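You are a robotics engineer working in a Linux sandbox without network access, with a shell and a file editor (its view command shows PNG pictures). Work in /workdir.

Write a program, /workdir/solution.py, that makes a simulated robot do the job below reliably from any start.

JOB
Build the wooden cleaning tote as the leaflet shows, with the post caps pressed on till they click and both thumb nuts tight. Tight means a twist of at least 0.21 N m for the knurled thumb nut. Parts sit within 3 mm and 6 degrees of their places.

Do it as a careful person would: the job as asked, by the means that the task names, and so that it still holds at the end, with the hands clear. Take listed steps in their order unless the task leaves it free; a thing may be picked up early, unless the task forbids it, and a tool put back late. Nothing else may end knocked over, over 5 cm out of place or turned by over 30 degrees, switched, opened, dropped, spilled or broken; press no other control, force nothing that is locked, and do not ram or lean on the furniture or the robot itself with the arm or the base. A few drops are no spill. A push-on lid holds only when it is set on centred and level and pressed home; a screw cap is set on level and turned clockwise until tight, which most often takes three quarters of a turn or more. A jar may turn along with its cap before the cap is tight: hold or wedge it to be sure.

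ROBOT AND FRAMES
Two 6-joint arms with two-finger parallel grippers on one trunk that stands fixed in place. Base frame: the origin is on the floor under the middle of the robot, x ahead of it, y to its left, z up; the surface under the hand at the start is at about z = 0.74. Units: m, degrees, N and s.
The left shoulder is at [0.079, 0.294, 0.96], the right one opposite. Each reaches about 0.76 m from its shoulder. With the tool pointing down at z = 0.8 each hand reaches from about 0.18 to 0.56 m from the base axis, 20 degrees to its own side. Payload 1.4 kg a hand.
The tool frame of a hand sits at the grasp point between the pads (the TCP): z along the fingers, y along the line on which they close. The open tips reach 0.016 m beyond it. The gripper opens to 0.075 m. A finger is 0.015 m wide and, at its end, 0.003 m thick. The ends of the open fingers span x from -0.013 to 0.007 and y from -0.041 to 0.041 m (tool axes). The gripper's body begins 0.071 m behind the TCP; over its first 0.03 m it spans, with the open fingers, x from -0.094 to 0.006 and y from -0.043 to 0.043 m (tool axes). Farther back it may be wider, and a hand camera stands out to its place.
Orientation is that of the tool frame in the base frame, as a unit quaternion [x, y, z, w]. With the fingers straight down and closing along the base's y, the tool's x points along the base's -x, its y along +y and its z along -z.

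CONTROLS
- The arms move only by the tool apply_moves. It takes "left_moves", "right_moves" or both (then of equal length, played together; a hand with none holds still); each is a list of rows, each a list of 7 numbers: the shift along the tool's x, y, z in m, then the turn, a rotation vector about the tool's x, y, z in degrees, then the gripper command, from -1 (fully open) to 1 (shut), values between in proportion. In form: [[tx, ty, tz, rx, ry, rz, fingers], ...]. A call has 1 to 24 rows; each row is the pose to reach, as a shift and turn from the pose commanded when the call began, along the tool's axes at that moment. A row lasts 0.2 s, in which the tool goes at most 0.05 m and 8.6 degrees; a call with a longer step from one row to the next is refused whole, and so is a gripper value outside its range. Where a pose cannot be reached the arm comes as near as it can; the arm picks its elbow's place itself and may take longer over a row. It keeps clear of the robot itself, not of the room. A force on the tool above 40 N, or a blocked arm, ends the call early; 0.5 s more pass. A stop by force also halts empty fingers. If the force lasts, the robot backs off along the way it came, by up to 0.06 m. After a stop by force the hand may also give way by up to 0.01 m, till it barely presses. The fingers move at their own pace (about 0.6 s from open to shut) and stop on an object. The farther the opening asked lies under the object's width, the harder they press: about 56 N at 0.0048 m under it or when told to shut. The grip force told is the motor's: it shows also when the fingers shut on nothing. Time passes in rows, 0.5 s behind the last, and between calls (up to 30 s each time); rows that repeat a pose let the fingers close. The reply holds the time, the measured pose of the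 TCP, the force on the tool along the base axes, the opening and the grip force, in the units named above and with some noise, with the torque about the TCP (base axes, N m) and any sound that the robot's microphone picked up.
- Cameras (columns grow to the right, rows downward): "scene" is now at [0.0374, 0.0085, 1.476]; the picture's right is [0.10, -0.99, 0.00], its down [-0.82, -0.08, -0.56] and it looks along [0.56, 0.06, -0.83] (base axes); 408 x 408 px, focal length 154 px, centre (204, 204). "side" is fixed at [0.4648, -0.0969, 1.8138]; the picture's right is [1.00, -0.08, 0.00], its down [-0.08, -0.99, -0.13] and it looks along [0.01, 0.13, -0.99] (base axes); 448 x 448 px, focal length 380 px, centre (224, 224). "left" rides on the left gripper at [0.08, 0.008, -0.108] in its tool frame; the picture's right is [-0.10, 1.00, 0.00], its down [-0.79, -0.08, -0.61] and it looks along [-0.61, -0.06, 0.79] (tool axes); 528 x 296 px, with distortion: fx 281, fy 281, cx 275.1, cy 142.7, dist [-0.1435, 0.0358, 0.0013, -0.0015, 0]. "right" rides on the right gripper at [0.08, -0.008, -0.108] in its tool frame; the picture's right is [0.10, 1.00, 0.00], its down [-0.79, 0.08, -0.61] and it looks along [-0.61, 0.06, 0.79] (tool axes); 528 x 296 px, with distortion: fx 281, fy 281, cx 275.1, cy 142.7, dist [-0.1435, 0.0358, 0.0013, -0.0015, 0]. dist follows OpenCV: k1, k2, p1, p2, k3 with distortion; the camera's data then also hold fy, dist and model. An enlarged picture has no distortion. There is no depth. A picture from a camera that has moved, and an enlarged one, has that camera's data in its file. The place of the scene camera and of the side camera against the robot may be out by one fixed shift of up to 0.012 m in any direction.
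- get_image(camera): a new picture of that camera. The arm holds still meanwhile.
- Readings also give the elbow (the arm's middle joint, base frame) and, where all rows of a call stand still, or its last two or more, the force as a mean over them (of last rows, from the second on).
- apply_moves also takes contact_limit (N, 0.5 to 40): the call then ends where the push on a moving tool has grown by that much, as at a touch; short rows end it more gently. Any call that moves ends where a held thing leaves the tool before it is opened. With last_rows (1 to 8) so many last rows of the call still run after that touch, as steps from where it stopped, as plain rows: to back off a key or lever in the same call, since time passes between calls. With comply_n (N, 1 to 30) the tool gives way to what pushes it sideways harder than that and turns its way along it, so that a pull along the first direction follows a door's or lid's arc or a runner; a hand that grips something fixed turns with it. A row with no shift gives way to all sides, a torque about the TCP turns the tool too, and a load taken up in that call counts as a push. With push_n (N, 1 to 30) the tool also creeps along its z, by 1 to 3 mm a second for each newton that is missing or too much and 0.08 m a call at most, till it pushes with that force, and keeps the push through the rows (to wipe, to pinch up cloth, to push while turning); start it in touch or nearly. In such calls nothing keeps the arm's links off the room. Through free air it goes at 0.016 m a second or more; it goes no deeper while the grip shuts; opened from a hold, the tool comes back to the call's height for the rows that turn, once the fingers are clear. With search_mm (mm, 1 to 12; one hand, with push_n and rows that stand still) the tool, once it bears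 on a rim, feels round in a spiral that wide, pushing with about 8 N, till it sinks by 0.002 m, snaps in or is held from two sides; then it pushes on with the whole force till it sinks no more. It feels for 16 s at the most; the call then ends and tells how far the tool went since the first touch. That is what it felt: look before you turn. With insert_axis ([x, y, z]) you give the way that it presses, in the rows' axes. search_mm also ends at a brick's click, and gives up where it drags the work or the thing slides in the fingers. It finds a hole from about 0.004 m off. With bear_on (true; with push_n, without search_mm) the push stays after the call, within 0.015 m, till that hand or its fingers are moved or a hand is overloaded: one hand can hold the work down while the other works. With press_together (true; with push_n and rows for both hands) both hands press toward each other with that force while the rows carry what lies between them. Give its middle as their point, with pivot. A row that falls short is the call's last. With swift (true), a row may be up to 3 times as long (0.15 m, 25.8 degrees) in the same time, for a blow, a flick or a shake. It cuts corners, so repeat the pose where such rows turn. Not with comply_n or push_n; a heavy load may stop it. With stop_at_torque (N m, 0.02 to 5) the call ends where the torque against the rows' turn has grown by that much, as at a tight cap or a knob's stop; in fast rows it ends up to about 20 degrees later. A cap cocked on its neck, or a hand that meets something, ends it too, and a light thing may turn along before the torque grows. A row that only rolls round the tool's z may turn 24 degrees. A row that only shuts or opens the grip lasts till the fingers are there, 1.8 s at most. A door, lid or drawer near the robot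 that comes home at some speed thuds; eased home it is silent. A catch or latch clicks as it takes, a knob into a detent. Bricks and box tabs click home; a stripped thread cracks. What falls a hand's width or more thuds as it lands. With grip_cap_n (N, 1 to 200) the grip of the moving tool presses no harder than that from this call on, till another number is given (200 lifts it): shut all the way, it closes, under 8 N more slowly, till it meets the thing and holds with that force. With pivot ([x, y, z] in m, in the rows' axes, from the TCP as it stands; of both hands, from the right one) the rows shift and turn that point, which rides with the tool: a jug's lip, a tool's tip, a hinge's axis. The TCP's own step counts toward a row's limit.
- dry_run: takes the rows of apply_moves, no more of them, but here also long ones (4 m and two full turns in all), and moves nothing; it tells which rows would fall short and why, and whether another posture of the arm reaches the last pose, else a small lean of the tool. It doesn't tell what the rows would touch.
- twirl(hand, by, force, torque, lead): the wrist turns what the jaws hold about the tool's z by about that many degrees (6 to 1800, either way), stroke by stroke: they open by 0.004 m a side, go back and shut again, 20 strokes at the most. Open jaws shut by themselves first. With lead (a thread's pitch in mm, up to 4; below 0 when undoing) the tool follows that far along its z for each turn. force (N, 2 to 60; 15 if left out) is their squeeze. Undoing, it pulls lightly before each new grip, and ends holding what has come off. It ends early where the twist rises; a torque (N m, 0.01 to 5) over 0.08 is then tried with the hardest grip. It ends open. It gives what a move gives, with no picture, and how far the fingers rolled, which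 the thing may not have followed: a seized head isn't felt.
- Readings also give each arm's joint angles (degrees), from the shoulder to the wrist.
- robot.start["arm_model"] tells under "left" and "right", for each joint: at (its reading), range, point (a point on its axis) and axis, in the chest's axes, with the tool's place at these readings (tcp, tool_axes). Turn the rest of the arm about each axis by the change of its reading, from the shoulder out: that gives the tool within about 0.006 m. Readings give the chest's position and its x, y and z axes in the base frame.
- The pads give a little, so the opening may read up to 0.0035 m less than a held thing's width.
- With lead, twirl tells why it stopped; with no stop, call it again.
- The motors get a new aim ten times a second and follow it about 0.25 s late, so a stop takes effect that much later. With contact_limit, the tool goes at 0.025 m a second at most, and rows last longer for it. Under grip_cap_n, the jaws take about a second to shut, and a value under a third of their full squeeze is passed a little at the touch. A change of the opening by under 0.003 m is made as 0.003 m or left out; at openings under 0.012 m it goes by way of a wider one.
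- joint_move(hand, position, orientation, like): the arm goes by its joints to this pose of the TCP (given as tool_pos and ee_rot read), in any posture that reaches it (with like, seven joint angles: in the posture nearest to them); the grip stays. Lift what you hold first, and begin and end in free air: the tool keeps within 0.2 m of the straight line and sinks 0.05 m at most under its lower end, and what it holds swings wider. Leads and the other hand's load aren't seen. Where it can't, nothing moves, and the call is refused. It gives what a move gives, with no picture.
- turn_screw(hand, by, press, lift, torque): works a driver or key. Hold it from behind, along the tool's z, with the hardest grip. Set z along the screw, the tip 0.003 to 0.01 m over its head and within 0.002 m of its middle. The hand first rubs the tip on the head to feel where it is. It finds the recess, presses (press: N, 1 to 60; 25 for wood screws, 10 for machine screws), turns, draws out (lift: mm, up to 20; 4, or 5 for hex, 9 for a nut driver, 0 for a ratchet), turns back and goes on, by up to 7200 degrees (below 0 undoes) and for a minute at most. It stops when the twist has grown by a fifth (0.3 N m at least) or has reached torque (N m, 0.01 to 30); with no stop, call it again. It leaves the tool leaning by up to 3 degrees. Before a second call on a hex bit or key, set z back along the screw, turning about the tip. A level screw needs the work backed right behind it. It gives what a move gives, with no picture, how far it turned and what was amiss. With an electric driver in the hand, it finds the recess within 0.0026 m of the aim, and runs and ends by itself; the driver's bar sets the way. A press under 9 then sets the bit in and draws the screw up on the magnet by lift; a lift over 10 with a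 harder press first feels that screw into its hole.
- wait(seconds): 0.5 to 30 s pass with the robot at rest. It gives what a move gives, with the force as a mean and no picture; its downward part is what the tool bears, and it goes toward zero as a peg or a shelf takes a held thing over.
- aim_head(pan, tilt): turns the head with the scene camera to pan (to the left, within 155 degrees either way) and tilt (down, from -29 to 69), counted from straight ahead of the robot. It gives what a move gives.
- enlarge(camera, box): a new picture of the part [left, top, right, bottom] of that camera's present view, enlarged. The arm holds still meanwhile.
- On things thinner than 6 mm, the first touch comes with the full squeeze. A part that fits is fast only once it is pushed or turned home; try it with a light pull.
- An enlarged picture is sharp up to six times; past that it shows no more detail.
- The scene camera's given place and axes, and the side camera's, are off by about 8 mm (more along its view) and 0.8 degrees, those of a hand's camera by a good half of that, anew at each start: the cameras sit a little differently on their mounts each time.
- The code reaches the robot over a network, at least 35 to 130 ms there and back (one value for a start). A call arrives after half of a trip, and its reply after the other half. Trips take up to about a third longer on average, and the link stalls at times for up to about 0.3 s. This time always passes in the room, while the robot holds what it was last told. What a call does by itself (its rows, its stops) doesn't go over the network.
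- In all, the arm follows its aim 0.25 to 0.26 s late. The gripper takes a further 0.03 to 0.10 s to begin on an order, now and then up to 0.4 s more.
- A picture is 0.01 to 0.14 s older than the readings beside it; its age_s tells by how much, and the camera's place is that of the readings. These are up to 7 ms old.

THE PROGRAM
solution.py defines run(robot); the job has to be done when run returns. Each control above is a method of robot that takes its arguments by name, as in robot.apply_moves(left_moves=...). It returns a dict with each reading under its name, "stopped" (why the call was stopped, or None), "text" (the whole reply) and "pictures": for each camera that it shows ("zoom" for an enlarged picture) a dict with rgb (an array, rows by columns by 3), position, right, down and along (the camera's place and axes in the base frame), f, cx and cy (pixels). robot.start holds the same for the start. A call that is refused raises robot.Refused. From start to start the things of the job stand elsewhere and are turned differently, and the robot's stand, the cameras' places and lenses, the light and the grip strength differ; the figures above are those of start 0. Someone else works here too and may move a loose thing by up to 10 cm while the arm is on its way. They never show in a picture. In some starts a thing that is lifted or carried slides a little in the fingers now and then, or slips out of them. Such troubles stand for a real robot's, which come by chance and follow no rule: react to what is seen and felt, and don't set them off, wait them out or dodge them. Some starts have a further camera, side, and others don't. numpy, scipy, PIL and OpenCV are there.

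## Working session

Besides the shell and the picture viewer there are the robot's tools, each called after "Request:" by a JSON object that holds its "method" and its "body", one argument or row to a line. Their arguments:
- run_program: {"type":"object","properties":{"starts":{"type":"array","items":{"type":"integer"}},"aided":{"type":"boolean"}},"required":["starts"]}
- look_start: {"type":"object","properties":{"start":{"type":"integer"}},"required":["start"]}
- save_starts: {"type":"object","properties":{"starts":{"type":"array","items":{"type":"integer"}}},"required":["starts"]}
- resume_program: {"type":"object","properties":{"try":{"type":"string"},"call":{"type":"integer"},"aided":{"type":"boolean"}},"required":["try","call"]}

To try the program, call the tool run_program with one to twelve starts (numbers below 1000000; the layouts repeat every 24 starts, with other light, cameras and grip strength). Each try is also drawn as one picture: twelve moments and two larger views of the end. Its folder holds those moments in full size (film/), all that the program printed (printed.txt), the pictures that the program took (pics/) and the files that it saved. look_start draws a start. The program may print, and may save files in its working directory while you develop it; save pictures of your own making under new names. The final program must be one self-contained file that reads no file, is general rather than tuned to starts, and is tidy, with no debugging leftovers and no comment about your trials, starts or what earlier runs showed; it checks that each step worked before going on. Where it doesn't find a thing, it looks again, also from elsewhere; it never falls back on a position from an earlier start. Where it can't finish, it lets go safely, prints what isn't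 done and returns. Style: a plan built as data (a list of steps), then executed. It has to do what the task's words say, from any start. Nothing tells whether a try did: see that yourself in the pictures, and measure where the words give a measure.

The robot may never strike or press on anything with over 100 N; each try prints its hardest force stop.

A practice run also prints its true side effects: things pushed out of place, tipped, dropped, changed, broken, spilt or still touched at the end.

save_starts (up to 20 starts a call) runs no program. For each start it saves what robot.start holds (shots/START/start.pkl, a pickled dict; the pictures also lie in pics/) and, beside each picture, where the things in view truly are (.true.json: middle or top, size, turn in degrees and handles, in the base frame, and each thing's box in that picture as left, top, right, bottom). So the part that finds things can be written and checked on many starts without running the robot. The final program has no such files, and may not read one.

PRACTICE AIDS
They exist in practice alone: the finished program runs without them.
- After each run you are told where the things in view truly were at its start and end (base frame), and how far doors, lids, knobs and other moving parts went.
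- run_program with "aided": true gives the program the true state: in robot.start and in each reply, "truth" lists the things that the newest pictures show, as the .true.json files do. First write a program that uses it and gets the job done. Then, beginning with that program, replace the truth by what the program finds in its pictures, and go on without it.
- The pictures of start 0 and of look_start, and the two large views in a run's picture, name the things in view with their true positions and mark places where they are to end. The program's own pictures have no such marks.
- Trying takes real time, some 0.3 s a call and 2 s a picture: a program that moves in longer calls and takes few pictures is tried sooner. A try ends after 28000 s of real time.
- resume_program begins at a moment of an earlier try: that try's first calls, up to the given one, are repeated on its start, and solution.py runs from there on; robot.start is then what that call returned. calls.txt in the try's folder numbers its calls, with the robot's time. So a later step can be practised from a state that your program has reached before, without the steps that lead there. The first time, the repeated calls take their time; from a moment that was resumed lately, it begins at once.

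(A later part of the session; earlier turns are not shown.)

```bash
cd /workdir; cat src/00_head.py src/10_kin.py src/40_space.py src/50_arm.py
```

```text
"""Builds the wooden cleaning tote with a two-armed robot.

The cameras feed one Kalman filter that holds the arms' joint errors, the
cameras' mounts and the pose of every part; it is corrected by fitting edge
models to the pictures.  The job is a list of steps (PLAN) that run() executes.
Units are metres and radians unless a name says otherwise.
"""
import itertools
from collections import Counter, namedtuple
from contextlib import contextmanager, suppress

import cv2
import numpy as np
from scipy.linalg import block_diag
from scipy.optimize import linear_sum_assignment
from scipy.spatial import ConvexHull
from scipy.spatial.transform import Rotation

MM = 1e-3
DEG = np.pi / 180
TABLE_Z = 0.74
UP = np.array([0.0, 0.0, 1.0])


class Trouble(Exception):
    """An attempt did not work out; the step may be tried again."""


class Blocked(Trouble):
    """The arm was stopped by the force on it."""


class OutOfReach(Trouble):
    """The arm went as far as it can, and no harm is done."""


class Misjudged(Trouble):
    """A closer look calls for a new plan; nothing has been touched."""


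class Unclear(Trouble):
    """A part is in the fingers, but the picture does not show how."""


# ---------------------------------------------------------------- geometry

def pose(p=(0, 0, 0), rot=None):
    T = np.eye(4)
    T[:3, 3] = p
    if rot is not None:
        T[:3, :3] = rot
    return T


def shift(x=0.0, y=0.0, z=0.0):
    """A translation; arrays give a stack of them."""
    p = np.stack(np.broadcast_arrays(x, y, z), -1)
    T = np.tile(np.eye(4), p.shape[:-1] + (1, 1))
    T[..., :3, 3] = p
    return T


def turn(axis, angle):
    """A rotation about the x, y or z axis; an array gives a stack of them."""
    i, j = {"x": (1, 2), "y": (2, 0), "z": (0, 1)}[axis]
    T = np.tile(np.eye(4), np.shape(angle) + (1, 1))
    T[..., i, i] = T[..., j, j] = np.cos(angle)
    T[..., j, i] = np.sin(angle)
    T[..., i, j] = -np.sin(angle)
    return T


def inverse(T):
    out = np.zeros_like(T)
    out[..., :3, :3] = np.swapaxes(T[..., :3, :3], -1, -2)
    out[..., :3, 3] = -(out[..., :3, :3] @ T[..., :3, 3:])[..., 0]
    out[..., 3, 3] = 1
    return out


def apply(T, points):
    return points @ np.swapaxes(T[..., :3, :3], -1, -2) + (T[:3, 3] if T.ndim == 2 else T[..., None, :3, 3])


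def from_twist(v):
    """The pose for a shift and a rotation vector."""
    return pose(v[:3], Rotation.from_rotvec(v[3:]).as_matrix())


def to_twist(T):
    return np.r_[T[:3, 3], Rotation.from_matrix(T[:3, :3]).as_rotvec()]


def between(A, B, share):
    return A @ from_twist(to_twist(inverse(A) @ B) * share)


def raised(T, height):
    return shift(z=height) @ T


def adjoint(T):
    """Carries a small twist from the axes of T into those of its parent."""
    A = np.zeros((6, 6))
    A[:3, :3] = A[3:, 3:] = T[:3, :3]
    A[:3, 3:] = np.cross(T[:3, 3], T[:3, :3].T).T
    return A


def heading(T):
    return np.arctan2(T[..., 1, 0], T[..., 0, 0])


def planar(T):
    """The place and the heading of a pose, without its height and its tilt."""
    return shift(T[0, 3], T[1, 3]) @ turn("z", heading(T))


def wrap(angle, period=2 * np.pi):
    return (angle + period / 2) % period - period / 2


def norm(v):
    return np.linalg.norm(v, axis=-1)


def spread(mm, deg):
    """The covariance of a pose from its deviations along and about x, y and z."""
    return np.diag(np.r_[np.broadcast_to(mm, 3) * MM, np.broadcast_to(deg, 3) * DEG] ** 2)


# -------------------------------------------------------------- kinematics

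SIDES = {"left": 1, "right": -1}
UPPER_ARM, FOREARM, ELBOW_OFFSET, WRIST = 0.264, 0.245, 0.06, 0.0738
TOOL = shift(0.044, 0, 0.1663)
JOINT_AXES = "zyyyxz"
JOINT_LOW = np.array([-125, -45, 32, -87, -70, -115]) * DEG
JOINT_HIGH = np.array([125, 100, 170, 87, 70, 115]) * DEG
JOINT_SPARE = np.array([8, 8, 14, 8, 8, 8]) * DEG
JOINT_EASE = np.array([20, 15, 28, 10, 30, 20]) * DEG


def chain(side, q):
    """The frames of the six joints and of the tool, for one posture or many."""
    links = (shift(0.06, 0.3 * SIDES[side], 0.96), shift(0.02), shift(z=UPPER_ARM),
             shift(-ELBOW_OFFSET, 0, FOREARM), shift(z=WRIST), np.eye(4))
    frames, T = [], np.eye(4)
    for k, (link, axis) in enumerate(zip(links, JOINT_AXES)):
        T = T @ link @ turn(axis, q[..., k])
        frames.append(T)
    return frames + [T @ TOOL]


def forward(side, q):
    return chain(side, q)[-1]


def backward(side, T):
    """The elbow-up posture for tool poses T; not a number where out of reach."""
    w = (T @ inverse(TOOL))[..., :3, 3] - (0.06, 0.3 * SIDES[side], 0.96)
    q1 = np.arctan2(w[..., 1], w[..., 0])
    local = turn("z", -q1) @ T
    pitch = np.arctan2(local[..., 0, 2], local[..., 2, 2]) % (2 * np.pi)
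    q5 = -np.arcsin(np.clip(local[..., 1, 2], -1, 1))
    q6 = np.arctan2(local[..., 1, 0], local[..., 1, 1])
    r = norm(w[..., :2]) - 0.02 - WRIST * np.sin(pitch)
    z = w[..., 2] - WRIST * np.cos(pitch)
    lower = np.hypot(FOREARM, ELBOW_OFFSET)
    cosine = (r * r + z * z - UPPER_ARM ** 2 - lower ** 2) / (2 * UPPER_ARM * lower)
    bend = np.arccos(np.where(np.abs(cosine) < 1, cosine, np.nan))
    q2 = np.arctan2(r, z) - np.arctan2(lower * np.sin(bend), UPPER_ARM + lower * np.cos(bend))
    q3 = bend + np.arctan2(ELBOW_OFFSET, FOREARM)
    return np.stack([q1, q2, q3, pitch - q2 - q3, q5, q6], -1)


def strain(q):
    """How near postures come to the ends of the joints' ranges; infinite beyond them."""
    spare = np.minimum(q - JOINT_LOW, JOINT_HIGH - q) / JOINT_EASE
    cost = 2 * np.maximum(1 - spare, 0) ** 2 + 5 * np.maximum(1 - 2 * spare, 0) ** 2
    return np.where((spare > 0.1).all(-1), cost.sum(-1), np.inf)


def joint_twists(side, q):
    """The twist of the tool, in its own axes, for a turn of each joint."""
    frames = chain(side, q)
    back = inverse(frames[-1])
    return np.stack([adjoint(back @ F)[:, 3 + "xyz".index(a)] for F, a in zip(frames, JOINT_AXES)], 1)


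def pointing(p, yaw, tilt=0.0):
    """A tool pose at p: fingers down and leaning by tilt towards yaw, the camera behind them."""
    p = np.asarray(p)
    return shift(p[..., 0], p[..., 1], p[..., 2]) @ turn("z", yaw) @ turn("y", np.pi - np.asarray(tilt))


# -------------------------------------------------------------- free space

def balls(radius, *points):
    return np.array([(*p, radius) for p in points], float)


FINGER_BALLS = np.vstack([
    balls(1.5, (5.5, 1.5, 14.5), (-2, 1.5, 13.5), (-8, 1.5, 7.5), (-14, 1.5, 1)),
    balls(2.5, (4.5, 2.5, 6), (-3, 2.5, 3)),
    balls(3.5, (3.5, 3.5, -3), (-7, 3.5, -5), (-18, 3.5, -7)),
    balls(5, (2, 5, -15), (-11, 5, -16), (-25, 5, -17)),
    balls(8, (0, 8, -30), (-17, 8, -30), (-34, 8, -30)),
    balls(11, (0, 11, -47), (-22, 11, -47), (-46, 11, -47), (8, 11, -60), (-18, 11, -66), (-42, 11, -66),
          (-66, 11, -72), (-86, 11, -74))])
HAND_BALLS = np.vstack([
    balls(15, *itertools.product((-81, -56, -32, -7), (-30, 0, 30), (-86,))),
    balls(40, (-44, 0, -125), (-44, 0, -166)),
    balls(10, (12, 0, -124), (30, 0, -124), (48, 0, -123), (66, 0, -123))])
WRIST_BALLS = balls(38, (-45, 0, 74)) * MM
FOREARM_BALLS = balls(45, (0, 0, 0), (-60, 0, 70), (-60, 0, 130), (-60, 0, 190), (-60, 0, 245)) * MM


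def hand_balls(side, gaps):
    """The hand and its camera, with the fingers at one gap or at several."""
    fingers = [np.c_[points, FINGER_BALLS[:, 3]] for gap in np.ravel(gaps)
               for points in finger_points(FINGER_BALLS[:, :3], gap)]
    return np.vstack([*fingers, HAND_BALLS, balls(21, (88, 8 * SIDES[side], -119))]) * MM


def cramped(room, wanted):
    """A cost for having less room than wanted; infinite where there is next to none."""
    return np.where(room > wanted / 10, 3 * np.maximum(1 - room / wanted, 0) ** 2, np.inf)


def filling(shape, T):
    """Balls that fill the box around a small part at pose T."""
    low, high = shape.bounds()
    radius = (high - low).min() / 2
    axes = [np.linspace(a + radius, b - radius, 1 + round((b - a - 2 * radius) / 0.016)) for a, b in zip(low, high)]
    centres = apply(T, np.array(list(itertools.product(*axes))))
    return np.c_[centres, np.full(len(centres), radius * 1.1)]


class Space:
    """The room that an arm has with a given opening and load, among the known things but those named."""

    FAR = 0.04

    def __init__(self, world, tool, gap, load=None, but=()):
        self.tool, self.side, self.table_z = tool, tool.side, world.table.world()[2, 3]
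        self.obstacles = [(thing.shape, thing.world()) for thing in world.things
                          if thing.known() and thing is not load and thing not in but]
        if not world.base.known():
            self.obstacles.append((UNSEEN, np.eye(4)))
        carried = filling(load.shape, load.T) if load else np.zeros((0, 4))
        self.parts = ((6, np.vstack([carried, hand_balls(self.side, gap)])), (3, WRIST_BALLS), (2, FOREARM_BALLS))
        self.radii = np.concatenate([part[:, 3] for _, part in self.parts])
        self.may_touch = (self.radii < 4 * MM) | (np.arange(len(self.radii)) < len(carried))

    def centres(self, q):
        frames = chain(self.side, q)
        return np.concatenate([apply(frames[k], part[:, :3]) for k, part in self.parts], -2)

    def room(self, q):
        """For each posture the least distance to anything (negative out of reach) and the height over the table."""
        read = self.tool.as_read(q)
        ok = ((read > JOINT_LOW - 8 * DEG) & (read < JOINT_HIGH + 2 * DEG)).all(-1)
        room, height = np.full(ok.shape, -1.0), np.zeros(ok.shape)
        centres = self.centres(q[ok])
        radii = np.broadcast_to(self.radii, centres.shape[:2])
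        heights = centres[..., 2] - radii - self.table_z
        gaps = np.where(self.may_touch & (heights > 0), self.FAR, np.minimum(heights, self.FAR))
        body = (BODY, np.eye(4), self.centres(read[ok]))
        for shape, T, points in [(*thing, centres) for thing in self.obstacles] + [body]:
            corners = apply(T, shape.corners())
            near = heights + self.table_z < corners[:, 2].max() + self.FAR
            near[near] = (np.abs(points[near] - corners.mean(0)) - radii[near][:, None]
                          < np.ptp(corners, axis=0) / 2 + self.FAR).all(1)
            if near.any():
                gaps[near] = np.minimum(gaps[near], shape.distance(apply(inverse(T), points[near])) - radii[near])
        room[ok], height[ok] = gaps.min(1), heights.min(1)
        return room, height

    def reach(self, T, heights=(0,)):
        """The strain of holding the tool at poses T, each raised by each of the heights."""
        return np.max([strain(self.tool.as_read(backward(self.side, raised(T, h)))) for h in heights], 0)

    def effort(self, T, heights=(0,), wanted=0.015):
        """The same, plus the cost of being cramped."""
        cost = self.reach(T, heights)
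        ok = np.isfinite(cost)
        if ok.any():
            room = self.room(backward(self.side, np.array([raised(T[ok], h) for h in heights])))[0].min(0)
            cost[ok] += cramped(room, wanted)
        return cost

    def route(self, start, goal, wanted=0.03):
        """Four postures from start to goal; the way between them keeps the wanted distance wherever it can."""
        ends = np.array([start, goal])
        (end_room, end_height), end_places = self.room(ends), forward(self.side, ends)[:, :3, 3]
        least = min(wanted / 2.5, end_room.min() - 1.5 * MM)

        def costs(routes):
            t = np.linspace(0, 1, count)[:, None]
            q = routes[:, :-1, None] * (1 - t) + routes[:, 1:, None] * t
            places = forward(self.side, q)[..., :3, 3]
            steps = norm(np.diff(places, axis=2)) + 0.05 * norm(np.diff(q, axis=2))
            room, height = (value[..., 1:] for value in self.room(q))
            needed = (end_room - 3 * MM + 0.2 * norm(places[..., 1:, None, :] - end_places)).min(-1)
            lack = np.maximum(np.minimum(needed, 0.9 * wanted) - room, 0).max((1, 2))
            burden = 30 * np.maximum(1 - room / wanted, 0) ** 2 + 10 * np.maximum(1 - height / 0.11, 0) ** 2
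            burden = (steps * burden).sum((1, 2))
            blocked = ((room < least) | (height < min(0, end_height.min() - MM))).any((1, 2))
            return np.c_[steps.sum((1, 2)) + burden + 300 * lack + 1000 * blocked, burden, lack]

        best = start + np.outer(np.linspace(0, 1, 4), goal - start)
        count = int(np.clip(norm(goal - start) / (5 * DEG), 8, 22))
        lowest, burden, lack = costs(best[None])[0]
        for k, scale in enumerate((1, 0.6, 0.3, 0.6) * 6):
            if lowest < 1000 and lack < k * 0.3 * MM + 1e-6 and (burden < 0.15 or k >= 4):
                break
            routes = np.repeat(best[None], 16, 0)
            routes[:, 1:3] += RANDOM.normal((0, -6, -4, 0, 0, 0), (12, 12, 12, 12, 4, 12), (16, 2, 6)) * DEG * scale
            routes[:, 1:3] = np.clip(routes[:, 1:3], JOINT_LOW + JOINT_SPARE, JOINT_HIGH - JOINT_SPARE)
            found = costs(routes)
            if found[:, 0].min() < lowest:
                best, (lowest, burden, lack) = routes[found[:, 0].argmin()], found[found[:, 0].argmin()]
        if lowest >= 1000:
            raise Trouble("there is no free way for the arm")
        return best


# --------------------------------------------------------------------- arm

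FULL_GAP = 0.075
PARKED = np.array([85, -3, 108, 75, 0, 0]) * DEG
FAST, STEADY, GENTLE = 0.15, 0.06, 0.025


class Arm:
    """Moves one arm and takes its pictures.  Poses are true ones unless they are called read or commanded."""

    def __init__(self, robot, world, side):
        self.robot, self.world, self.side = robot, world, side
        self.reply = robot.start
        self.command = self.read()
        self.opening = self.gap()
        self.parked = self.snapped = False
        self.tool = Tool(world.belief, side, backward(side, self.command))
        self.mount = inverse(self.command) @ camera_pose(robot.start["pictures"][side])
        self.camera = Camera(world.belief, self.tool, self.mount, spread((3, 3, 5.5), 0.3))

    def read(self):
        turned = Rotation.from_quat(self.reply[self.side + "_ee_rot"]).as_matrix()
        return pose(self.reply[self.side + "_tool_pos"], turned)

    def gap(self):
        return self.reply[self.side + "_finger_gap"]

    def twist(self):
        """The torque about the vertical that resists a clockwise turn."""
        return self.reply[self.side + "_torque"][2]

    def load(self):
        return next(iter(self.world.children(self.tool)), None)

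    def holds(self, width):
        return self.opening == 0 and abs(self.gap() - width) < min(4 * MM, 0.6 * width)

    def space(self, gap=None, but=()):
        return Space(self.world, self.tool, self.gap() if gap is None else gap, self.load(), but)

    def aim(self, T):
        """What is read when the tool truly is at T."""
        q = backward(self.side, T)
        if not np.isfinite(q).all():
            raise OutOfReach("a place is out of reach")
        return forward(self.side, self.tool.as_read(q))

    def note(self, reply):
        self.reply, self.parked = reply, False
        self.snapped |= any(line.startswith("heard") and ("snap" in line or "click" in line)
                            for line in reply["text"].splitlines())
        q = backward(self.side, self.read())
        if np.isfinite(q).all():
            self.tool.moved(q)

    def send(self, commands, torque=None):
        """Plays a row for each commanded pose, and more rows where a step is too long for one.

        With a torque, the rows end where the twist has grown by that much; the result tells whether they did.
        """
        fingers = float(np.clip(1 - 2 * self.opening / FULL_GAP, -1, 1))
        options, poses = {"stop_at_torque": torque} if torque else {}, []
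        for A, B in zip([self.command, *commands], commands):
            step = to_twist(inverse(A) @ B)
            count = 1 + int(max(norm(step[:3]) / 0.04, norm(step[3:]) / (7.6 * DEG)))
            poses += [between(A, B, (k + 1) / count) for k in range(count)]
        for first in range(0, len(poses), 24):
            batch = poses[first:first + 24]
            twists = [to_twist(inverse(self.command) @ T) for T in batch]
            rows = [[*map(float, v[:3]), *map(float, v[3:] / DEG), fingers] for v in twists]
            self.note(self.robot.apply_moves(**{self.side + "_moves": rows}, **options))
            stop, short = self.reply["stopped"], "out of reach" in self.reply["text"]
            self.command = self.read() if stop or short else batch[-1]
            if stop and torque and "torque" in stop:
                return True
            if stop:
                raise (Trouble if "left the tool" in stop else Blocked)("the arm was " + stop)
            if short:
                raise OutOfReach("the arm is at the end of its reach")
        return False

    def follow(self, commands, speed):
        """Leads the command through some poses, at one speed in m/s or one for each, starting and ending gently."""
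        commands = [self.command, *commands]
        legs = np.array([to_twist(inverse(A) @ B) for A, B in zip(commands, commands[1:])])
        lengths = np.maximum(norm(legs[:, :3]), 0.25 * norm(legs[:, 3:])) + 1e-9
        marks = np.r_[0, np.cumsum(lengths / speed)]
        count = int(np.ceil(marks[-1] / 0.2)) + 2 * (lengths.sum() > 0.02)
        pace = np.minimum(np.minimum(np.arange(count) + 1, count - np.arange(count)), 3)
        places = np.interp(np.cumsum(pace) / pace.sum() * marks[-1], marks, np.arange(len(marks)))
        self.send([between(commands[k], commands[k + 1], t - k) for t in places for k in [min(int(t), len(legs) - 1)]])

    def keep_up(self, most):
        """Takes the push off and gives up if the hand trails its command by more than friction explains."""
        if norm(self.command[:3, 3] - self.read()[:3, 3] - 3 * MM * UP) > most:
            self.follow([self.read()], STEADY)
            raise Trouble("something holds the hand back")

    def swing(self, q):
        """Goes round all that is known to a posture, the slower the less room there is."""
        space = self.space(max(self.gap(), self.opening))
        route = space.route(self.tool.true(self.tool.q), q)
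        postures = np.linspace(route[:-1], route[1:], 11, axis=1)[:, 1:].reshape(-1, 6)
        self.command = self.read()
        speeds = np.clip(4.5 * space.room(postures)[0], STEADY, FAST)
        self.follow(forward(self.side, self.tool.as_read(postures)), speeds)
        self.keep_up(0.03)

    def travel(self, T):
        self.swing(self.tool.true(backward(self.side, self.aim(T))))

    def park(self):
        if not self.parked:
            self.swing(PARKED * (SIDES[self.side], 1, 1, 1, 1, 1))
            self.parked = True

    def glide(self, T, speed=STEADY):
        """Goes straight to T, by as much as the tool is away from it."""
        start = self.tool.world()
        self.command = self.read()
        self.follow([self.aim(between(start, T, share)) for share in (0.25, 0.5, 0.75, 1)], speed)

    def rise(self, height, speed=STEADY):
        """Goes straight up, as far as the arm reaches and no nearer to anything overhead."""
        poses, space = raised(self.tool.world(), np.linspace(0, height, 12)), self.space()
        room = space.room(backward(self.side, poses))[0]
        blocked = np.isinf(space.reach(poses)) | ((room < 4 * MM) & (room < np.maximum.accumulate(room) - 4 * MM))
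        with suppress(OutOfReach):
            self.glide(poses[blocked[1:].argmax() if blocked[1:].any() else -1], speed)

    def miss(self, T, points):
        """How far points that ride with the tool are from where they would be with the tool at T."""
        return apply(self.tool.world(), points) - apply(T, points)

    def settle(self, T, points, across, height, tries=6):
        """Works against sag and friction until the points are within the given distances of their places."""
        for _ in range(tries):
            miss = self.miss(T, points)
            if norm(miss[:, :2]).max() < across and np.abs(miss[:, 2]).max() < height:
                return True
            with suppress(OutOfReach):
                self.send([self.command @ from_twist(0.75 * to_twist(inverse(self.read()) @ self.aim(T)))])
            self.keep_up(0.022)
        return False

    def grip(self, opening):
        self.opening = opening
        self.send([self.command])

    def snap(self, box=None):
        if box is None:
            data = self.robot.get_image(camera=self.side)["pictures"][self.side]
        else:
            data = self.robot.enlarge(camera=self.side, box=[int(v) for v in box])["pictures"]["zoom"]
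        self.tool.moved(backward(self.side, camera_pose(data) @ inverse(self.mount)))
        return Picture(data, self.camera)

    def look(self, around=None, radius=0.0):
        """A picture with the hand masked out, enlarged around a point if one is given."""
        box = None
        if around is not None:
            lens = self.robot.start["pictures"][self.side]
            point = apply(inverse(self.camera.world()), around)
            size = np.array(lens["rgb"].shape[1::-1])
            half = size * np.clip(lens["f"] * radius / point[2] / size[1], 0.1, 0.5)
            middle = np.clip(point[:2] / point[2] * lens["f"] + (lens["cx"], lens["cy"]), half, size - half)
            box = np.r_[middle - half, middle + half]
        picture = self.snap(box)
        tips = np.vstack([FINGER_BACK[:3], FINGER_FRONT[:4]])
        roots = np.vstack([FINGER_BACK[2:], FINGER_FRONT[3:], FINGER_ROOT, [(7, 0, -13)]])
        body = np.array([(x, y, z) for x, z in ((-60, -25), (-40, -100)) for y in (-100, 100)])
        for points in finger_points(tips, self.gap()) + finger_points(roots, self.gap()) + [body]:
            picture.cover(apply(inverse(self.camera.T), points * MM))
        return picture

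    def find_fingers(self):
        """Learns where the camera sits on the hand."""
        for opening, box in ((0.008, (140, 80, 410, 230)), (0.037, (140, 80, 410, 230)), (FULL_GAP, None)):
            self.grip(opening)
            picture = self.snap(box)
            T, cov, _ = self.world.belief.relative(self.tool, self.camera)
            match = Fit(picture, fingers_shape(self.gap()), T, cov).best()
            if match and match.score > 0.6:
                self.world.belief.update(self.tool, self.camera, match)
```

```bash
cd /workdir; cat src/60_choose.py
```

```text
# ----------------------------------------------------------------- choices

def hold(tilt, pad, lowest):
    """The tool's pose on a part: a point (x, z) of the pads on the part's axis, the fingertips at a height."""
    T = pointing(np.zeros(3), 0, tilt * DEG) @ shift(-pad[0] * MM, 0, -pad[1] * MM)
    tips = apply(T, np.array([(7, 0, 16), (-4, 0, 15)]) * MM)
    return raised(T, lowest * MM - tips[:, 2].min())


def turns(count):
    return turn("z", np.arange(count) * 2 * np.pi / count)


def tilt_cost(holds):
    return (np.arccos(np.clip(-holds[:, 2, 2], -1, 1)) / (30 * DEG)) ** 2


def rolls(kind, rim):
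    """Holds, with their landings, that move an overturned cap or nut as it lies or roll it towards upright.

    The hand cannot lean through a full quarter turn over the table, so the part tips the last degrees by itself.
    """
    rests = [rest.T for rest in KINDS[kind].rests]
    for after, before in zip(rests, rests[1:]):
        rolled = raised(after, 1.2 * MM) @ turn("y", 9 * DEG)
        for yaw, tilt, landing in ((0, -36, rolled), (180, 45, rolled), (0, 0, before)):
            grasp = pose(rot=before[:3, :3].T) @ pointing(np.zeros(3), yaw * DEG, tilt * DEG) @ shift(-MM, 0, -10 * MM)
            yield raised(grasp, rim * MM), inverse(rests[0]) @ landing


class Handling:
    """How a kind of part is taken and put in.  Sizes are given in mm.

    The first `exact` holds serve for assembly, the rest for moving it about; each has a landing, the pose
    in which it sets the part down as seen from the upright one.  Entry is the height over its seat at which
    the part meets its opening, release the greatest at which it may be let go.
    """

    def __init__(self, width, opening, lift, entry, release, symmetry, two_sided, holds, exact, rolling=()):
        self.width, self.opening, self.lift, self.entry, self.release = np.array(
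            [width, opening, lift, entry, release]) * MM
        self.turns = turns(symmetry)
        self.alike = np.concatenate([self.turns, self.turns @ turn("x", np.pi)]) if two_sided else self.turns
        self.holds, self.landings = np.swapaxes([(T, np.eye(4)) for T in holds] + list(rolling), 0, 1)
        self.exact = exact


TILTS = (0, 15, -15, 30, -28, 42)
# Tilts, and places along a panel from which the hand's camera still sees its lower corner.
PANEL_HOLDS = ((0, -8), (8, -10), (15, -16), (30, -25), (-15, 0), (-30, 0))
HANDLING = {
    "post": Handling(24, 46, 50, 87, 8, 4, True, [hold(t, (-3, 2), 12) for t in (0, 15, 30, -15)]
                     + [hold(t, (1, 9), 16) for t in (45, 60, -30, -45)], 4),
    "panel": Handling(4, 24, 85, 75, 52, 2, False,
                      [shift(x * MM) @ hold(t, (-3, 2), 13) for t, x in PANEL_HOLDS], 6),
    "cap": Handling(28, 50, 45, 7, 7, 24, False, [hold(t, (0, 9), -8) for t in TILTS], 2, rolls("cap", -2)),
    "nut": Handling(28, 50, 45, 9.5, 8, 24, False, [hold(t, (0, 9), -5) for t in TILTS], 2, rolls("nut", 1.5)),
    "bar": Handling(26, 48, 45, 25, 8, 2, True,
                    [shift(x) @ hold(t, (0, 9), -4.5) for x in (0, -0.04, 0.04, -0.06) for t in TILTS], 3),
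}
PILLAR_OPENING, RAIL_OPENING = 0.04, 0.029
# How much the fingers open to let go where there is little room.
SLACK = 0.016
STROKE_STEP, SHORTEST_STROKE = 7.5 * DEG, 6
DEAD_END = 12
# Turns of the tool about its pads, for parts that it cannot meet squarely; they turn along as the fingers shut.
SKEWS = np.array([shift(z=9 * MM) @ turn("x", a * DEG) @ turn("z", b * DEG) @ shift(z=-9 * MM)
                  for a in (0, -13, 13) for b in (0, -13, 13)])

# A way to carry a part: its grasp (the tool in the part's frame) and the hold that this amounts to.
Carry = namedtuple("Carry", "cost arm thing grasp hold")
NO_CARRY = Carry(np.inf, None, None, None, None)
# A way to move a fixture: its grasp, the poses that it passes, and the loose parts in its way.
Haul = namedtuple("Haul", "cost arm grasp path blockers")


def outline(shape, T):
    """Points round the area that a shape covers, seen from above; T may be a stack of poses."""
    (x0, y0, _), (x1, y1, _) = shape.bounds()
    corners = np.array([(x0, y0, 0), (x1, y0, 0), (x1, y1, 0), (x0, y1, 0)])
    return apply(T, np.linspace(corners, np.roll(corners, -1, 0), 8, endpoint=False).reshape(-1, 3))[..., :2]


class Ground:
    """A map of the distance to the nearest of some convex areas, and to the table's edge if that is given."""

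    CORNER, CELL = np.array([0.0, -0.8]), 2 * MM

    def __init__(self, areas, table_edges=None):
        free = np.ones((800, 450), np.uint8)
        if table_edges is not None:
            places = np.stack(np.meshgrid(np.arange(450), np.arange(800)), -1) * self.CELL + self.CORNER
            free[(places @ table_edges[:, :2].T + table_edges[:, 2]).max(-1) > 0.02] = 0
        for points in areas:
            cv2.fillConvexPoly(free, cv2.convexHull(self.cells(points.reshape(-1, 2))), 0)
        self.distances = cv2.distanceTransform(free, cv2.DIST_L2, 5) * self.CELL

    def cells(self, points):
        return np.round((points - self.CORNER) / self.CELL).astype(np.int32)

    def clearance(self, points):
        """The least distance over the last but one axis of the points."""
        cells = np.clip(self.cells(points), 0, (449, 799))
        return self.distances[cells[..., 1], cells[..., 0]].min(-1)


def grid(xs, ys, yaws):
    """Poses on the table, by place and heading."""
    x, y = np.meshgrid(xs, ys)
    return shift(x.reshape(-1, 1), y.reshape(-1, 1)) @ turn("z", np.asarray(yaws))


class Planner:
    """Chooses arms, grasps and places by the effort that they take.

    Areas in `reserved` are kept free, and grasps in `setbacks` have failed before.
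    """

    def __init__(self, world, arms):
        self.world, self.arms = world, arms
        self.reserved, self.setbacks = [], []

    @contextmanager
    def keeping_free(self, area):
        self.reserved.append(area)
        try:
            yield
        finally:
            self.reserved.pop()

    def qualms(self, side, T):
        """A cost for each earlier failure of an arm at about these tool poses."""
        return sum(1.5 * (norm(T[..., :3, 3] - U[:3, 3]) < 0.012) * ((T * U)[..., :3, :3].sum((-1, -2)) > 2.85)
                   for failed, U in self.setbacks if failed == side)

    def loose(self, kind=None, colour=None):
        """The known parts that are still to be put in; one whose colour has not been seen may have any."""
        return [t for t in self.world.things if t.kind in HANDLING and t.known() and t.parent is not self.world.base
                and kind in (None, t.kind) and (colour is None or t.colour in (None, colour))]

    def strewn(self):
        return [part for part in self.loose() if part.parent is self.world.table]

    def picks(self, arm, thing, skews=SKEWS[:1], where=None, but=(), extra=()):
        """For each hold the least effort of taking a part, and the grasp for that.

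        The part may be thought elsewhere, some things away, and extra (shape, pose) obstacles there.
        """
        way, where = HANDLING[thing.kind], self.world.squared(thing) if where is None else where
        T = where @ way.alike[:, None] @ way.holds[:, None, None] @ skews
        square = np.broadcast_to((np.abs(T[..., :1, 2, 1]) < 0.12) & (T[..., :1, 2, 2] < -0.4), T.shape[:3])
        tips = apply(T, np.vstack(finger_points(FINGER_BACK[1:2], way.opening)) * MM)[..., 2].min(-1)
        T = raised(T, np.maximum(self.world.table.world()[2, 3] + 2.2 * MM - tips, 0))
        space = Space(self.world, arm.tool, way.opening, but=[thing, *but])
        space.obstacles += extra
        cost = np.full(square.shape, np.inf)
        cost[square] = space.effort(T[square], np.array([0, 0.2, 0.5, 1]) * way.lift)
        cost = (cost + self.qualms(arm.side, T) + 12 * norm(skews[:, :3, :3] - np.eye(3)).sum(1)).reshape(len(T), -1)
        best = T.reshape(len(T), -1, 4, 4)[np.arange(len(T)), cost.argmin(1)]
        return cost.min(1) + tilt_cost(way.holds) + 15 * np.abs(way.holds[:, 0, 3]), inverse(where) @ best

    def easiest_pick(self, part, **supposing):
        options = [Carry(cost, arm, part, grasp, None) for arm in self.arms
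                   for cost, grasp in zip(*self.picks(arm, part, SKEWS, **supposing))]
        return min(options, key=lambda carry: carry.cost)

    def hemmed_in(self, seats):
        """The parts that would be hard to get at beside the finished tote."""
        base, parts = self.world.base, self.strewn()
        tote = [(KINDS[seat.kind].shape, base.world() @ seat.T) for seat in seats]
        near = [part for part in parts if norm(part.world()[:2, 3] - base.world()[:2, 3]) < 0.33]
        return [part for part in near if self.easiest_pick(part, but=parts, extra=tote).cost
                > 0.7 + self.easiest_pick(part, but=[*parts, base, *self.world.children(base)]).cost]

    def hindrance(self, part):
        """The thing that has to make way for a part to be taken, if any helps, and the area that the hand needs."""
        base, place = self.world.base, part.world()[:2, 3]
        near = sorted((t for t in self.strewn() if t is not part and norm(t.world()[:2, 3] - place) < 0.2),
                      key=lambda t: norm(t.world()[:2, 3] - place))
        tote = [base, *self.world.children(base)]
        for groups in ([[t] for t in near], [near, tote], [near + tote]):
            options = [(self.easiest_pick(part, but=group), group[0]) for group in groups if group]
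            carry, thing = min(options, key=lambda option: option[0].cost, default=(NO_CARRY, None))
            if np.isfinite(carry.cost):
                space = carry.arm.space(HANDLING[part.kind].opening)
                centres = space.centres(backward(carry.arm.side, part.world() @ carry.grasp))
                return thing, centres[centres[:, 2] < TABLE_Z + 0.2, :2]
        return None, None

    def placings(self, arm, seat, holds, part=None):
        """For each hold the least effort of putting a part in its seat, and the turn in the seat for that."""
        way = HANDLING[seat.kind]
        place, grasps = self.world.fixture(seat).world() @ seat.T, way.turns[None] @ holds[:, None]
        space, top = Space(self.world, arm.tool, way.width + np.array([0, SLACK]), but=[part]), way.entry + 0.025
        cost = np.maximum(space.effort(place @ grasps, np.linspace(way.release, top, 4), 0.012),
                          np.min([space.reach(place @ offsets[0] @ grasps, [top]) for offsets in seat.ways_in], 0) / 2)
        cost += np.minimum(space.effort(place @ grasps, [8 * MM], 0.012), 1)
        if seat.kind == "nut":
            spans = np.array([[len(self.stroke(arm, seat, T))] for T in holds])
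            cost += np.where(spans < SHORTEST_STROKE, np.inf, 0.4 * np.maximum(2 * SHORTEST_STROKE - spans, 0))
        return cost.min(1), way.turns[cost.argmin(1)]

    def seat_costs(self, arm, seat):
        way = HANDLING[seat.kind]
        return np.r_[self.placings(arm, seat, way.holds[:way.exact])[0], np.full(len(way.holds) - way.exact, np.inf)]

    def carry(self, seat, parts):
        """The easiest way to bring one of some parts straight to a seat."""
        found = [NO_CARRY]
        for arm in self.arms:
            placing = self.seat_costs(arm, seat)
            for thing in parts if np.isfinite(placing).any() else ():
                picking, grasps = self.picks(arm, thing)
                k = np.argmin(picking + placing)
                found.append(Carry(picking[k] + placing[k], arm, thing, grasps[k], HANDLING[seat.kind].holds[k]))
        return min(found, key=lambda carry: carry.cost)

    def spots(self, thing):
        """Free poses on the table for a part, by place and by twelve headings, and a cost for their lack of room."""
        others = [footprint(t) for t in self.world.things if t.known() and t is not thing and t.kind != "stand"
                  and not isinstance(t.parent, Tool)]
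        ground = Ground(others + self.reserved, self.world.table_edges)
        T = grid(np.arange(0.27, 0.59, 0.02), np.arange(-0.56, 0.57, 0.025), np.arange(12) * 30 * DEG)
        room = ground.clearance(outline(thing.shape, T))
        cost = np.where(room > 0.022, 2 * np.maximum(1 - room / 0.06, 0) ** 2, np.inf)
        some = np.isfinite(cost).any(1)
        return self.world.table.world() @ T[some] @ KINDS[thing.kind].rests[0].T, cost[some]

    def going_on(self, thing, spot, later):
        """The effort of taking a part on from where it comes to rest; `later` has each arm's further cost by hold."""
        rest = nearest_rest(thing.kind, spot)
        where = self.world.table.world() @ planar(spot @ inverse(rest.T)) @ rest.T
        upright = rest is KINDS[thing.kind].rests[0]
        return min(DEAD_END, *((self.picks(arm, thing, where=where)[0] + (later[arm] if upright else 0)).min()
                               for arm in self.arms))

    def ferry(self, thing, seat=None, held=None):
        """A way to set a part on a free spot from which it can go on to a seat, and its pose there."""
        way = HANDLING[thing.kind]
        spots, spot_costs = self.spots(thing)
        onward, later, options = np.full(spot_costs.shape, np.inf), {}, []
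        for arm in self.arms:
            space = arm.space(way.opening, [thing])
            reach = np.array([space.reach(spots @ T, (0, way.lift)) for T in way.landings @ way.holds])
            later[arm] = self.seat_costs(arm, seat) if seat else np.where(np.arange(len(reach)) < way.exact, 0, np.inf)
            onward = np.minimum(onward, (reach + (later[arm] + tilt_cost(way.holds))[:, None, None]).min(0))
            if held is None:
                options += [(Carry(cost, arm, thing, grasp, T), landing, costs) for cost, grasp, T, landing, costs
                            in zip(*self.picks(arm, thing, SKEWS), way.holds, way.landings, reach) if np.isfinite(cost)]
            elif held is arm:
                T = inverse(thing.T)
                landing = way.landings[(way.holds * T)[:, :3, :3].sum((1, 2)).argmax()]
                options.append((Carry(0, arm, thing, T, T), landing, space.reach(spots @ landing @ T, (0, way.lift))))
        step = max(1, 12 // len(way.turns))
        onward = np.minimum(np.min([np.roll(onward, k, 1) for k in range(0, 12, step)], 0), DEAD_END)
        spot_costs = spot_costs + 2 * norm(spots[..., :2, 3] - thing.world()[:2, 3])
        guesses = np.array([carry.cost + costs for carry, _, costs in options] + [spot_costs + np.inf])
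        guesses += spot_costs + onward
        best, best_spot = NO_CARRY, None
        for _ in range(40):
            k, *at = np.unravel_index(guesses.argmin(), guesses.shape)
            if guesses.min() >= best.cost - 0.2:
                break
            carry, spot = options[k][0], spots[tuple(at)] @ options[k][1]
            space = Space(self.world, carry.arm.tool, way.opening, but=[thing])
            setting = space.effort((spot @ carry.hold)[None], (0, way.lift / 2, way.lift))[0]
            going_on = self.going_on(thing, spot, later)
            cost = carry.cost + spot_costs[tuple(at)] + setting + going_on
            if cost < best.cost:
                best, best_spot = carry._replace(cost=cost), spot
            around = norm(spots[:, 0, :2, 3] - spot[:2, 3]) < 0.04
            guesses[:, around] += min(max(going_on - onward[tuple(at)], 0), 1)
            guesses[k, around, at[1]] += 1
        return best, best_spot

    def share_out(self, seat, panels):
        """The panel for a seat that leaves the others easy to put in: not every seat allows the hold for a far one."""
        seats = [seat] + [other for other in SEATS if other.colour == seat.colour and other is not seat
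                          and not self.world.occupant(other)][:len(panels) - 1]
        costs = [[min(self.carry(each, [panel]).cost, DEAD_END) ** 2 for panel in panels] for each in seats]
        return panels[linear_sum_assignment(costs)[1][0]]

    def supply(self, seat, parts):
        """The easiest way to get one of some parts to a seat: a carry, and a spot if it goes by way of one."""
        if seat.kind == "panel":
            return self.carry(seat, [self.share_out(seat, parts)]), None
        options = [(self.carry(seat, parts), None)]
        if options[0][0].cost > 2:
            options += [self.ferry(part, seat) for part in parts]
        return min(options, key=lambda option: option[0].cost + 0.8 * (option[1] is not None))

    def haul(self, fixture, goal, grasps, opening, handle=None):
        """The easiest way to move the base or the rack along the table to a goal."""
        world, start = self.world, fixture.world()
        path = np.array([between(start, goal, share) for share in np.linspace(0, 1, 9)])
        fixed = [t for t in world.things if t.known() and t.kind in ("base", "rack", "leaflet") and t is not fixture]
        swept = outline(fixture.shape, path)
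        room = Ground([footprint(t) for t in fixed]).clearance(swept)
        if room.min() < min(0.02, room[0] - 3 * MM, room[-1] - 3 * MM) or room[1:].min() <= 0:
            return Haul(np.inf, None, None, path, [])
        lane, here = Ground([swept[k:k + 2] for k in range(8)]), Ground(swept[:1])
        blockers = [t for t in self.strewn()
                    if lane.clearance(footprint(t)) < np.clip(here.clearance(footprint(t)) - 3 * MM, MM, 0.018)]
        found = []
        for arm in self.arms:
            space = arm.space(opening, [handle])
            cost = np.max([space.reach(T @ grasps, (0, 0.04)) for T in path[::2]], 0) + tilt_cost(grasps)
            cost += self.qualms(arm.side, start @ grasps)
            easy = np.argsort(cost)[:12]
            cost = cost[easy] + space.effort(start @ grasps[easy], (0, 0.02, 0.04, 0.06), 0.01)
            found.append(Haul(cost.min() / 2 + 1.5 * len(blockers), arm, grasps[easy[cost.argmin()]], path, blockers))
        return min(found, key=lambda haul: haul.cost)

    def best_haul(self, fixture, goals, costs, *how):
        """Tries the goals from the cheapest on, while a better sum may still come."""
        best = Haul(np.inf, None, None, None, [])
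        for k in np.argsort(costs)[:150]:
            if costs[k] >= best.cost:
                break
            haul = self.haul(fixture, goals[k], *how)
            if haul.cost + costs[k] < best.cost:
                best = haul._replace(cost=haul.cost + costs[k])
        if best.arm is None:
            raise Trouble(f"there is no way to move the {fixture.kind}")
        return best

    def reach_costs(self, arm, kind, poses, heights, seat=None):
        """The least strain of holding a part at each of some poses; over a seat, the base must leave the hand room."""
        way, hand = HANDLING[kind], hand_balls(arm.side, HANDLING[kind].width)
        grasps = (way.turns[::1 + len(way.turns) // 20, None] @ way.holds[:way.exact]).reshape(-1, 4, 4)
        costs = tilt_cost(grasps)
        if seat:
            centres = apply(raised(seat.T @ grasps, way.release), hand[:, :3])
            costs += cramped(np.array([(self.world.base.shape.distance(c) - hand[:, 3]).min() for c in centres]), 0.012)
        return (arm.space().reach(poses[:, None] @ grasps, heights) + costs).min(1)

    def work_costs(self, poses, seats):
        """How hard it is to fill the seats with the base at each of some poses."""
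        total = np.zeros(len(poses))
        for seat in reversed(seats):
            ok, way, costs = np.isfinite(total), HANDLING[seat.kind], []
            parts = np.array([t.world() for t in self.loose(seat.kind, seat.colour)]).reshape(-1, 4, 4)
            for arm in self.arms:
                away = np.isinf(self.reach_costs(arm, seat.kind, parts, (0,))).mean() if len(parts) else 0
                fetching = (np.inf if away > 0.8 else 8 * away) if seat.kind == "panel" else away
                placing = self.reach_costs(arm, seat.kind, poses[ok] @ seat.T, (0, way.entry + 0.03), seat)
                costs.append(fetching + placing)
            total[ok] += np.min(costs, 0)
        return total

    def base_haul(self, seats):
        """How to bring the base to where the arms can work on it; None if it stands well."""
        world, start = self.world, self.world.base.world()
        goals = world.table.world() @ grid(np.arange(0.32, 0.5, 0.015), np.arange(-0.22, 0.23, 0.02),
                                           heading(start) + np.arange(-90, 91, 15) * DEG).reshape(-1, 4, 4)
        fixed = [footprint(t) for t in world.things if t.known() and t.kind in ("rack", "leaflet")]
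        room = Ground(fixed + self.reserved, world.table_edges).clearance(outline(world.base.shape, goals))
        goals, room = goals[room > 0.022], room[room > 0.022]
        costs = self.work_costs(goals, seats) + 3 * np.maximum(1 - room / 0.05, 0) ** 2
        costs += 3 * norm(goals[:, :2, 3] - start[:2, 3]) + 0.5 * np.abs(wrap(heading(goals) - heading(start)))
        grasps = np.concatenate([shift(x * MM, y * MM) @ turns(12) @ hold(tilt, (-3, 2), 124)
                                 for x, y in MIDDLES for tilt in (0, 15, 30, 45, 60)])
        haul = self.best_haul(world.base, goals, costs, grasps, PILLAR_OPENING)
        in_the_way = Ground(self.reserved[1:]).clearance(outline(world.base.shape, start)) < 0.015
        return haul if in_the_way or haul.cost + 1 < self.work_costs(start[None], seats)[0] else None

    def rack_haul(self, seat=None):
        """How to move the rack by one of its panels; None if all are within reach, in a hold that a seat allows."""
        rack, way = self.world.rack, HANDLING["panel"]
        panels, start = self.world.children(rack), rack.world()
        moves = grid(np.arange(-0.2, 0.06, 0.0125), np.arange(-0.08, 0.081, 0.02), np.arange(-10, 11, 10) * DEG)
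        goals = (shift(*start[:3, 3]) @ moves @ pose(rot=start[:3, :3])).reshape(-1, 4, 4)
        goals = np.concatenate([start[None], goals])
        costs = np.min([np.max([self.reach_costs(arm, "panel", goals @ panel.seat, (0, way.lift + 0.01), seat)
                                for panel in panels], 0) for arm in self.arms], 0)
        nearest = np.min([(goals @ panel.seat)[:, 0, 3] for panel in panels], 0)
        costs += 150 * np.maximum(0.238 - nearest, 0)
        if costs[0] < 2:
            return None, None
        room = Ground([], self.world.table_edges).clearance(np.clip(outline(rack.shape, goals), (0.27, -1), (0.58, 1)))
        costs = np.where(room > 0.015, costs + 12 * norm(goals[:, :2, 3] - start[:2, 3]), np.inf)
        costs += 3 * np.abs(wrap(heading(goals) - heading(start)))
        handle = min(panels, key=lambda panel: abs(panel.world()[0, 3] - 0.29))
        grasps = (handle.T @ way.turns[:, None] @ way.holds).reshape(-1, 4, 4)
        return self.best_haul(rack, goals, costs, grasps, way.opening, handle), handle

    def rack_return(self, home):
        """How to push the empty rack back to where it stood, by a pair of its rails."""
        steps = np.arange(-2, 3) * 0.0125
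        moves = grid(steps, steps, np.arange(-8, 9, 8) * DEG).reshape(-1, 4, 4)
        costs = 100 * norm(moves[:, :2, 3]) + 3 * np.abs(heading(moves))
        goals = shift(*home[:3, 3]) @ moves @ pose(rot=home[:3, :3])
        grasps = np.concatenate([shift(0, y * MM) @ turns(2) @ hold(tilt, (0, 9), 15)
                                 for y in RACK_SLOTS for tilt in TILTS[:5]])
        return self.best_haul(self.world.rack, goals, costs, grasps, RAIL_OPENING)

    def stroke(self, arm, seat, hold):
        """The longest run of clockwise turns about a nut's seat that an arm can make with a hold."""
        base, way, offsets = self.world.base, HANDLING["nut"], turns(round(2 * np.pi / STROKE_STEP))[::-1]
        T = base.world() @ seat.T @ offsets @ hold
        space = Space(self.world, arm.tool, way.opening, but=[base, arm.load(), *self.world.children(base)])
        easy, open_above = space.effort(T, (0, way.entry)) < 1.5, space.effort(T, [way.entry + 0.025]) < 3
        spans = [np.roll(easy, -k).argmin() * open_above[k] for k in range(len(T))]
        return np.roll(offsets, -np.argmax(spans), 0)[:max(spans)]

    def views(self, arm, point):
        """Tool poses from which the hand's camera sees a point, with their effort."""
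        T = np.concatenate([pointing(point, np.arange(24) * 15 * DEG, tilt * DEG)
                            @ shift(distance * np.sin(angle) - 0.08, 0, 0.108 - distance * np.cos(angle))
                            for tilt in (-20, 0, 15, 30) for distance in (0.27, 0.34) for angle in (0.35, 0.55)])
        cost = arm.space(FULL_GAP).effort(T, wanted=0.06) + 20 * np.maximum(TABLE_Z + 0.16 - T[:, 2, 3], 0)
        back = inverse(self.world.stand.world())
        cost[STAND.hides((back @ T @ arm.mount)[:, :3, 3], apply(back, point), 0.01)] = np.inf
        return T[cost < 2.5], cost[cost < 2.5]
```

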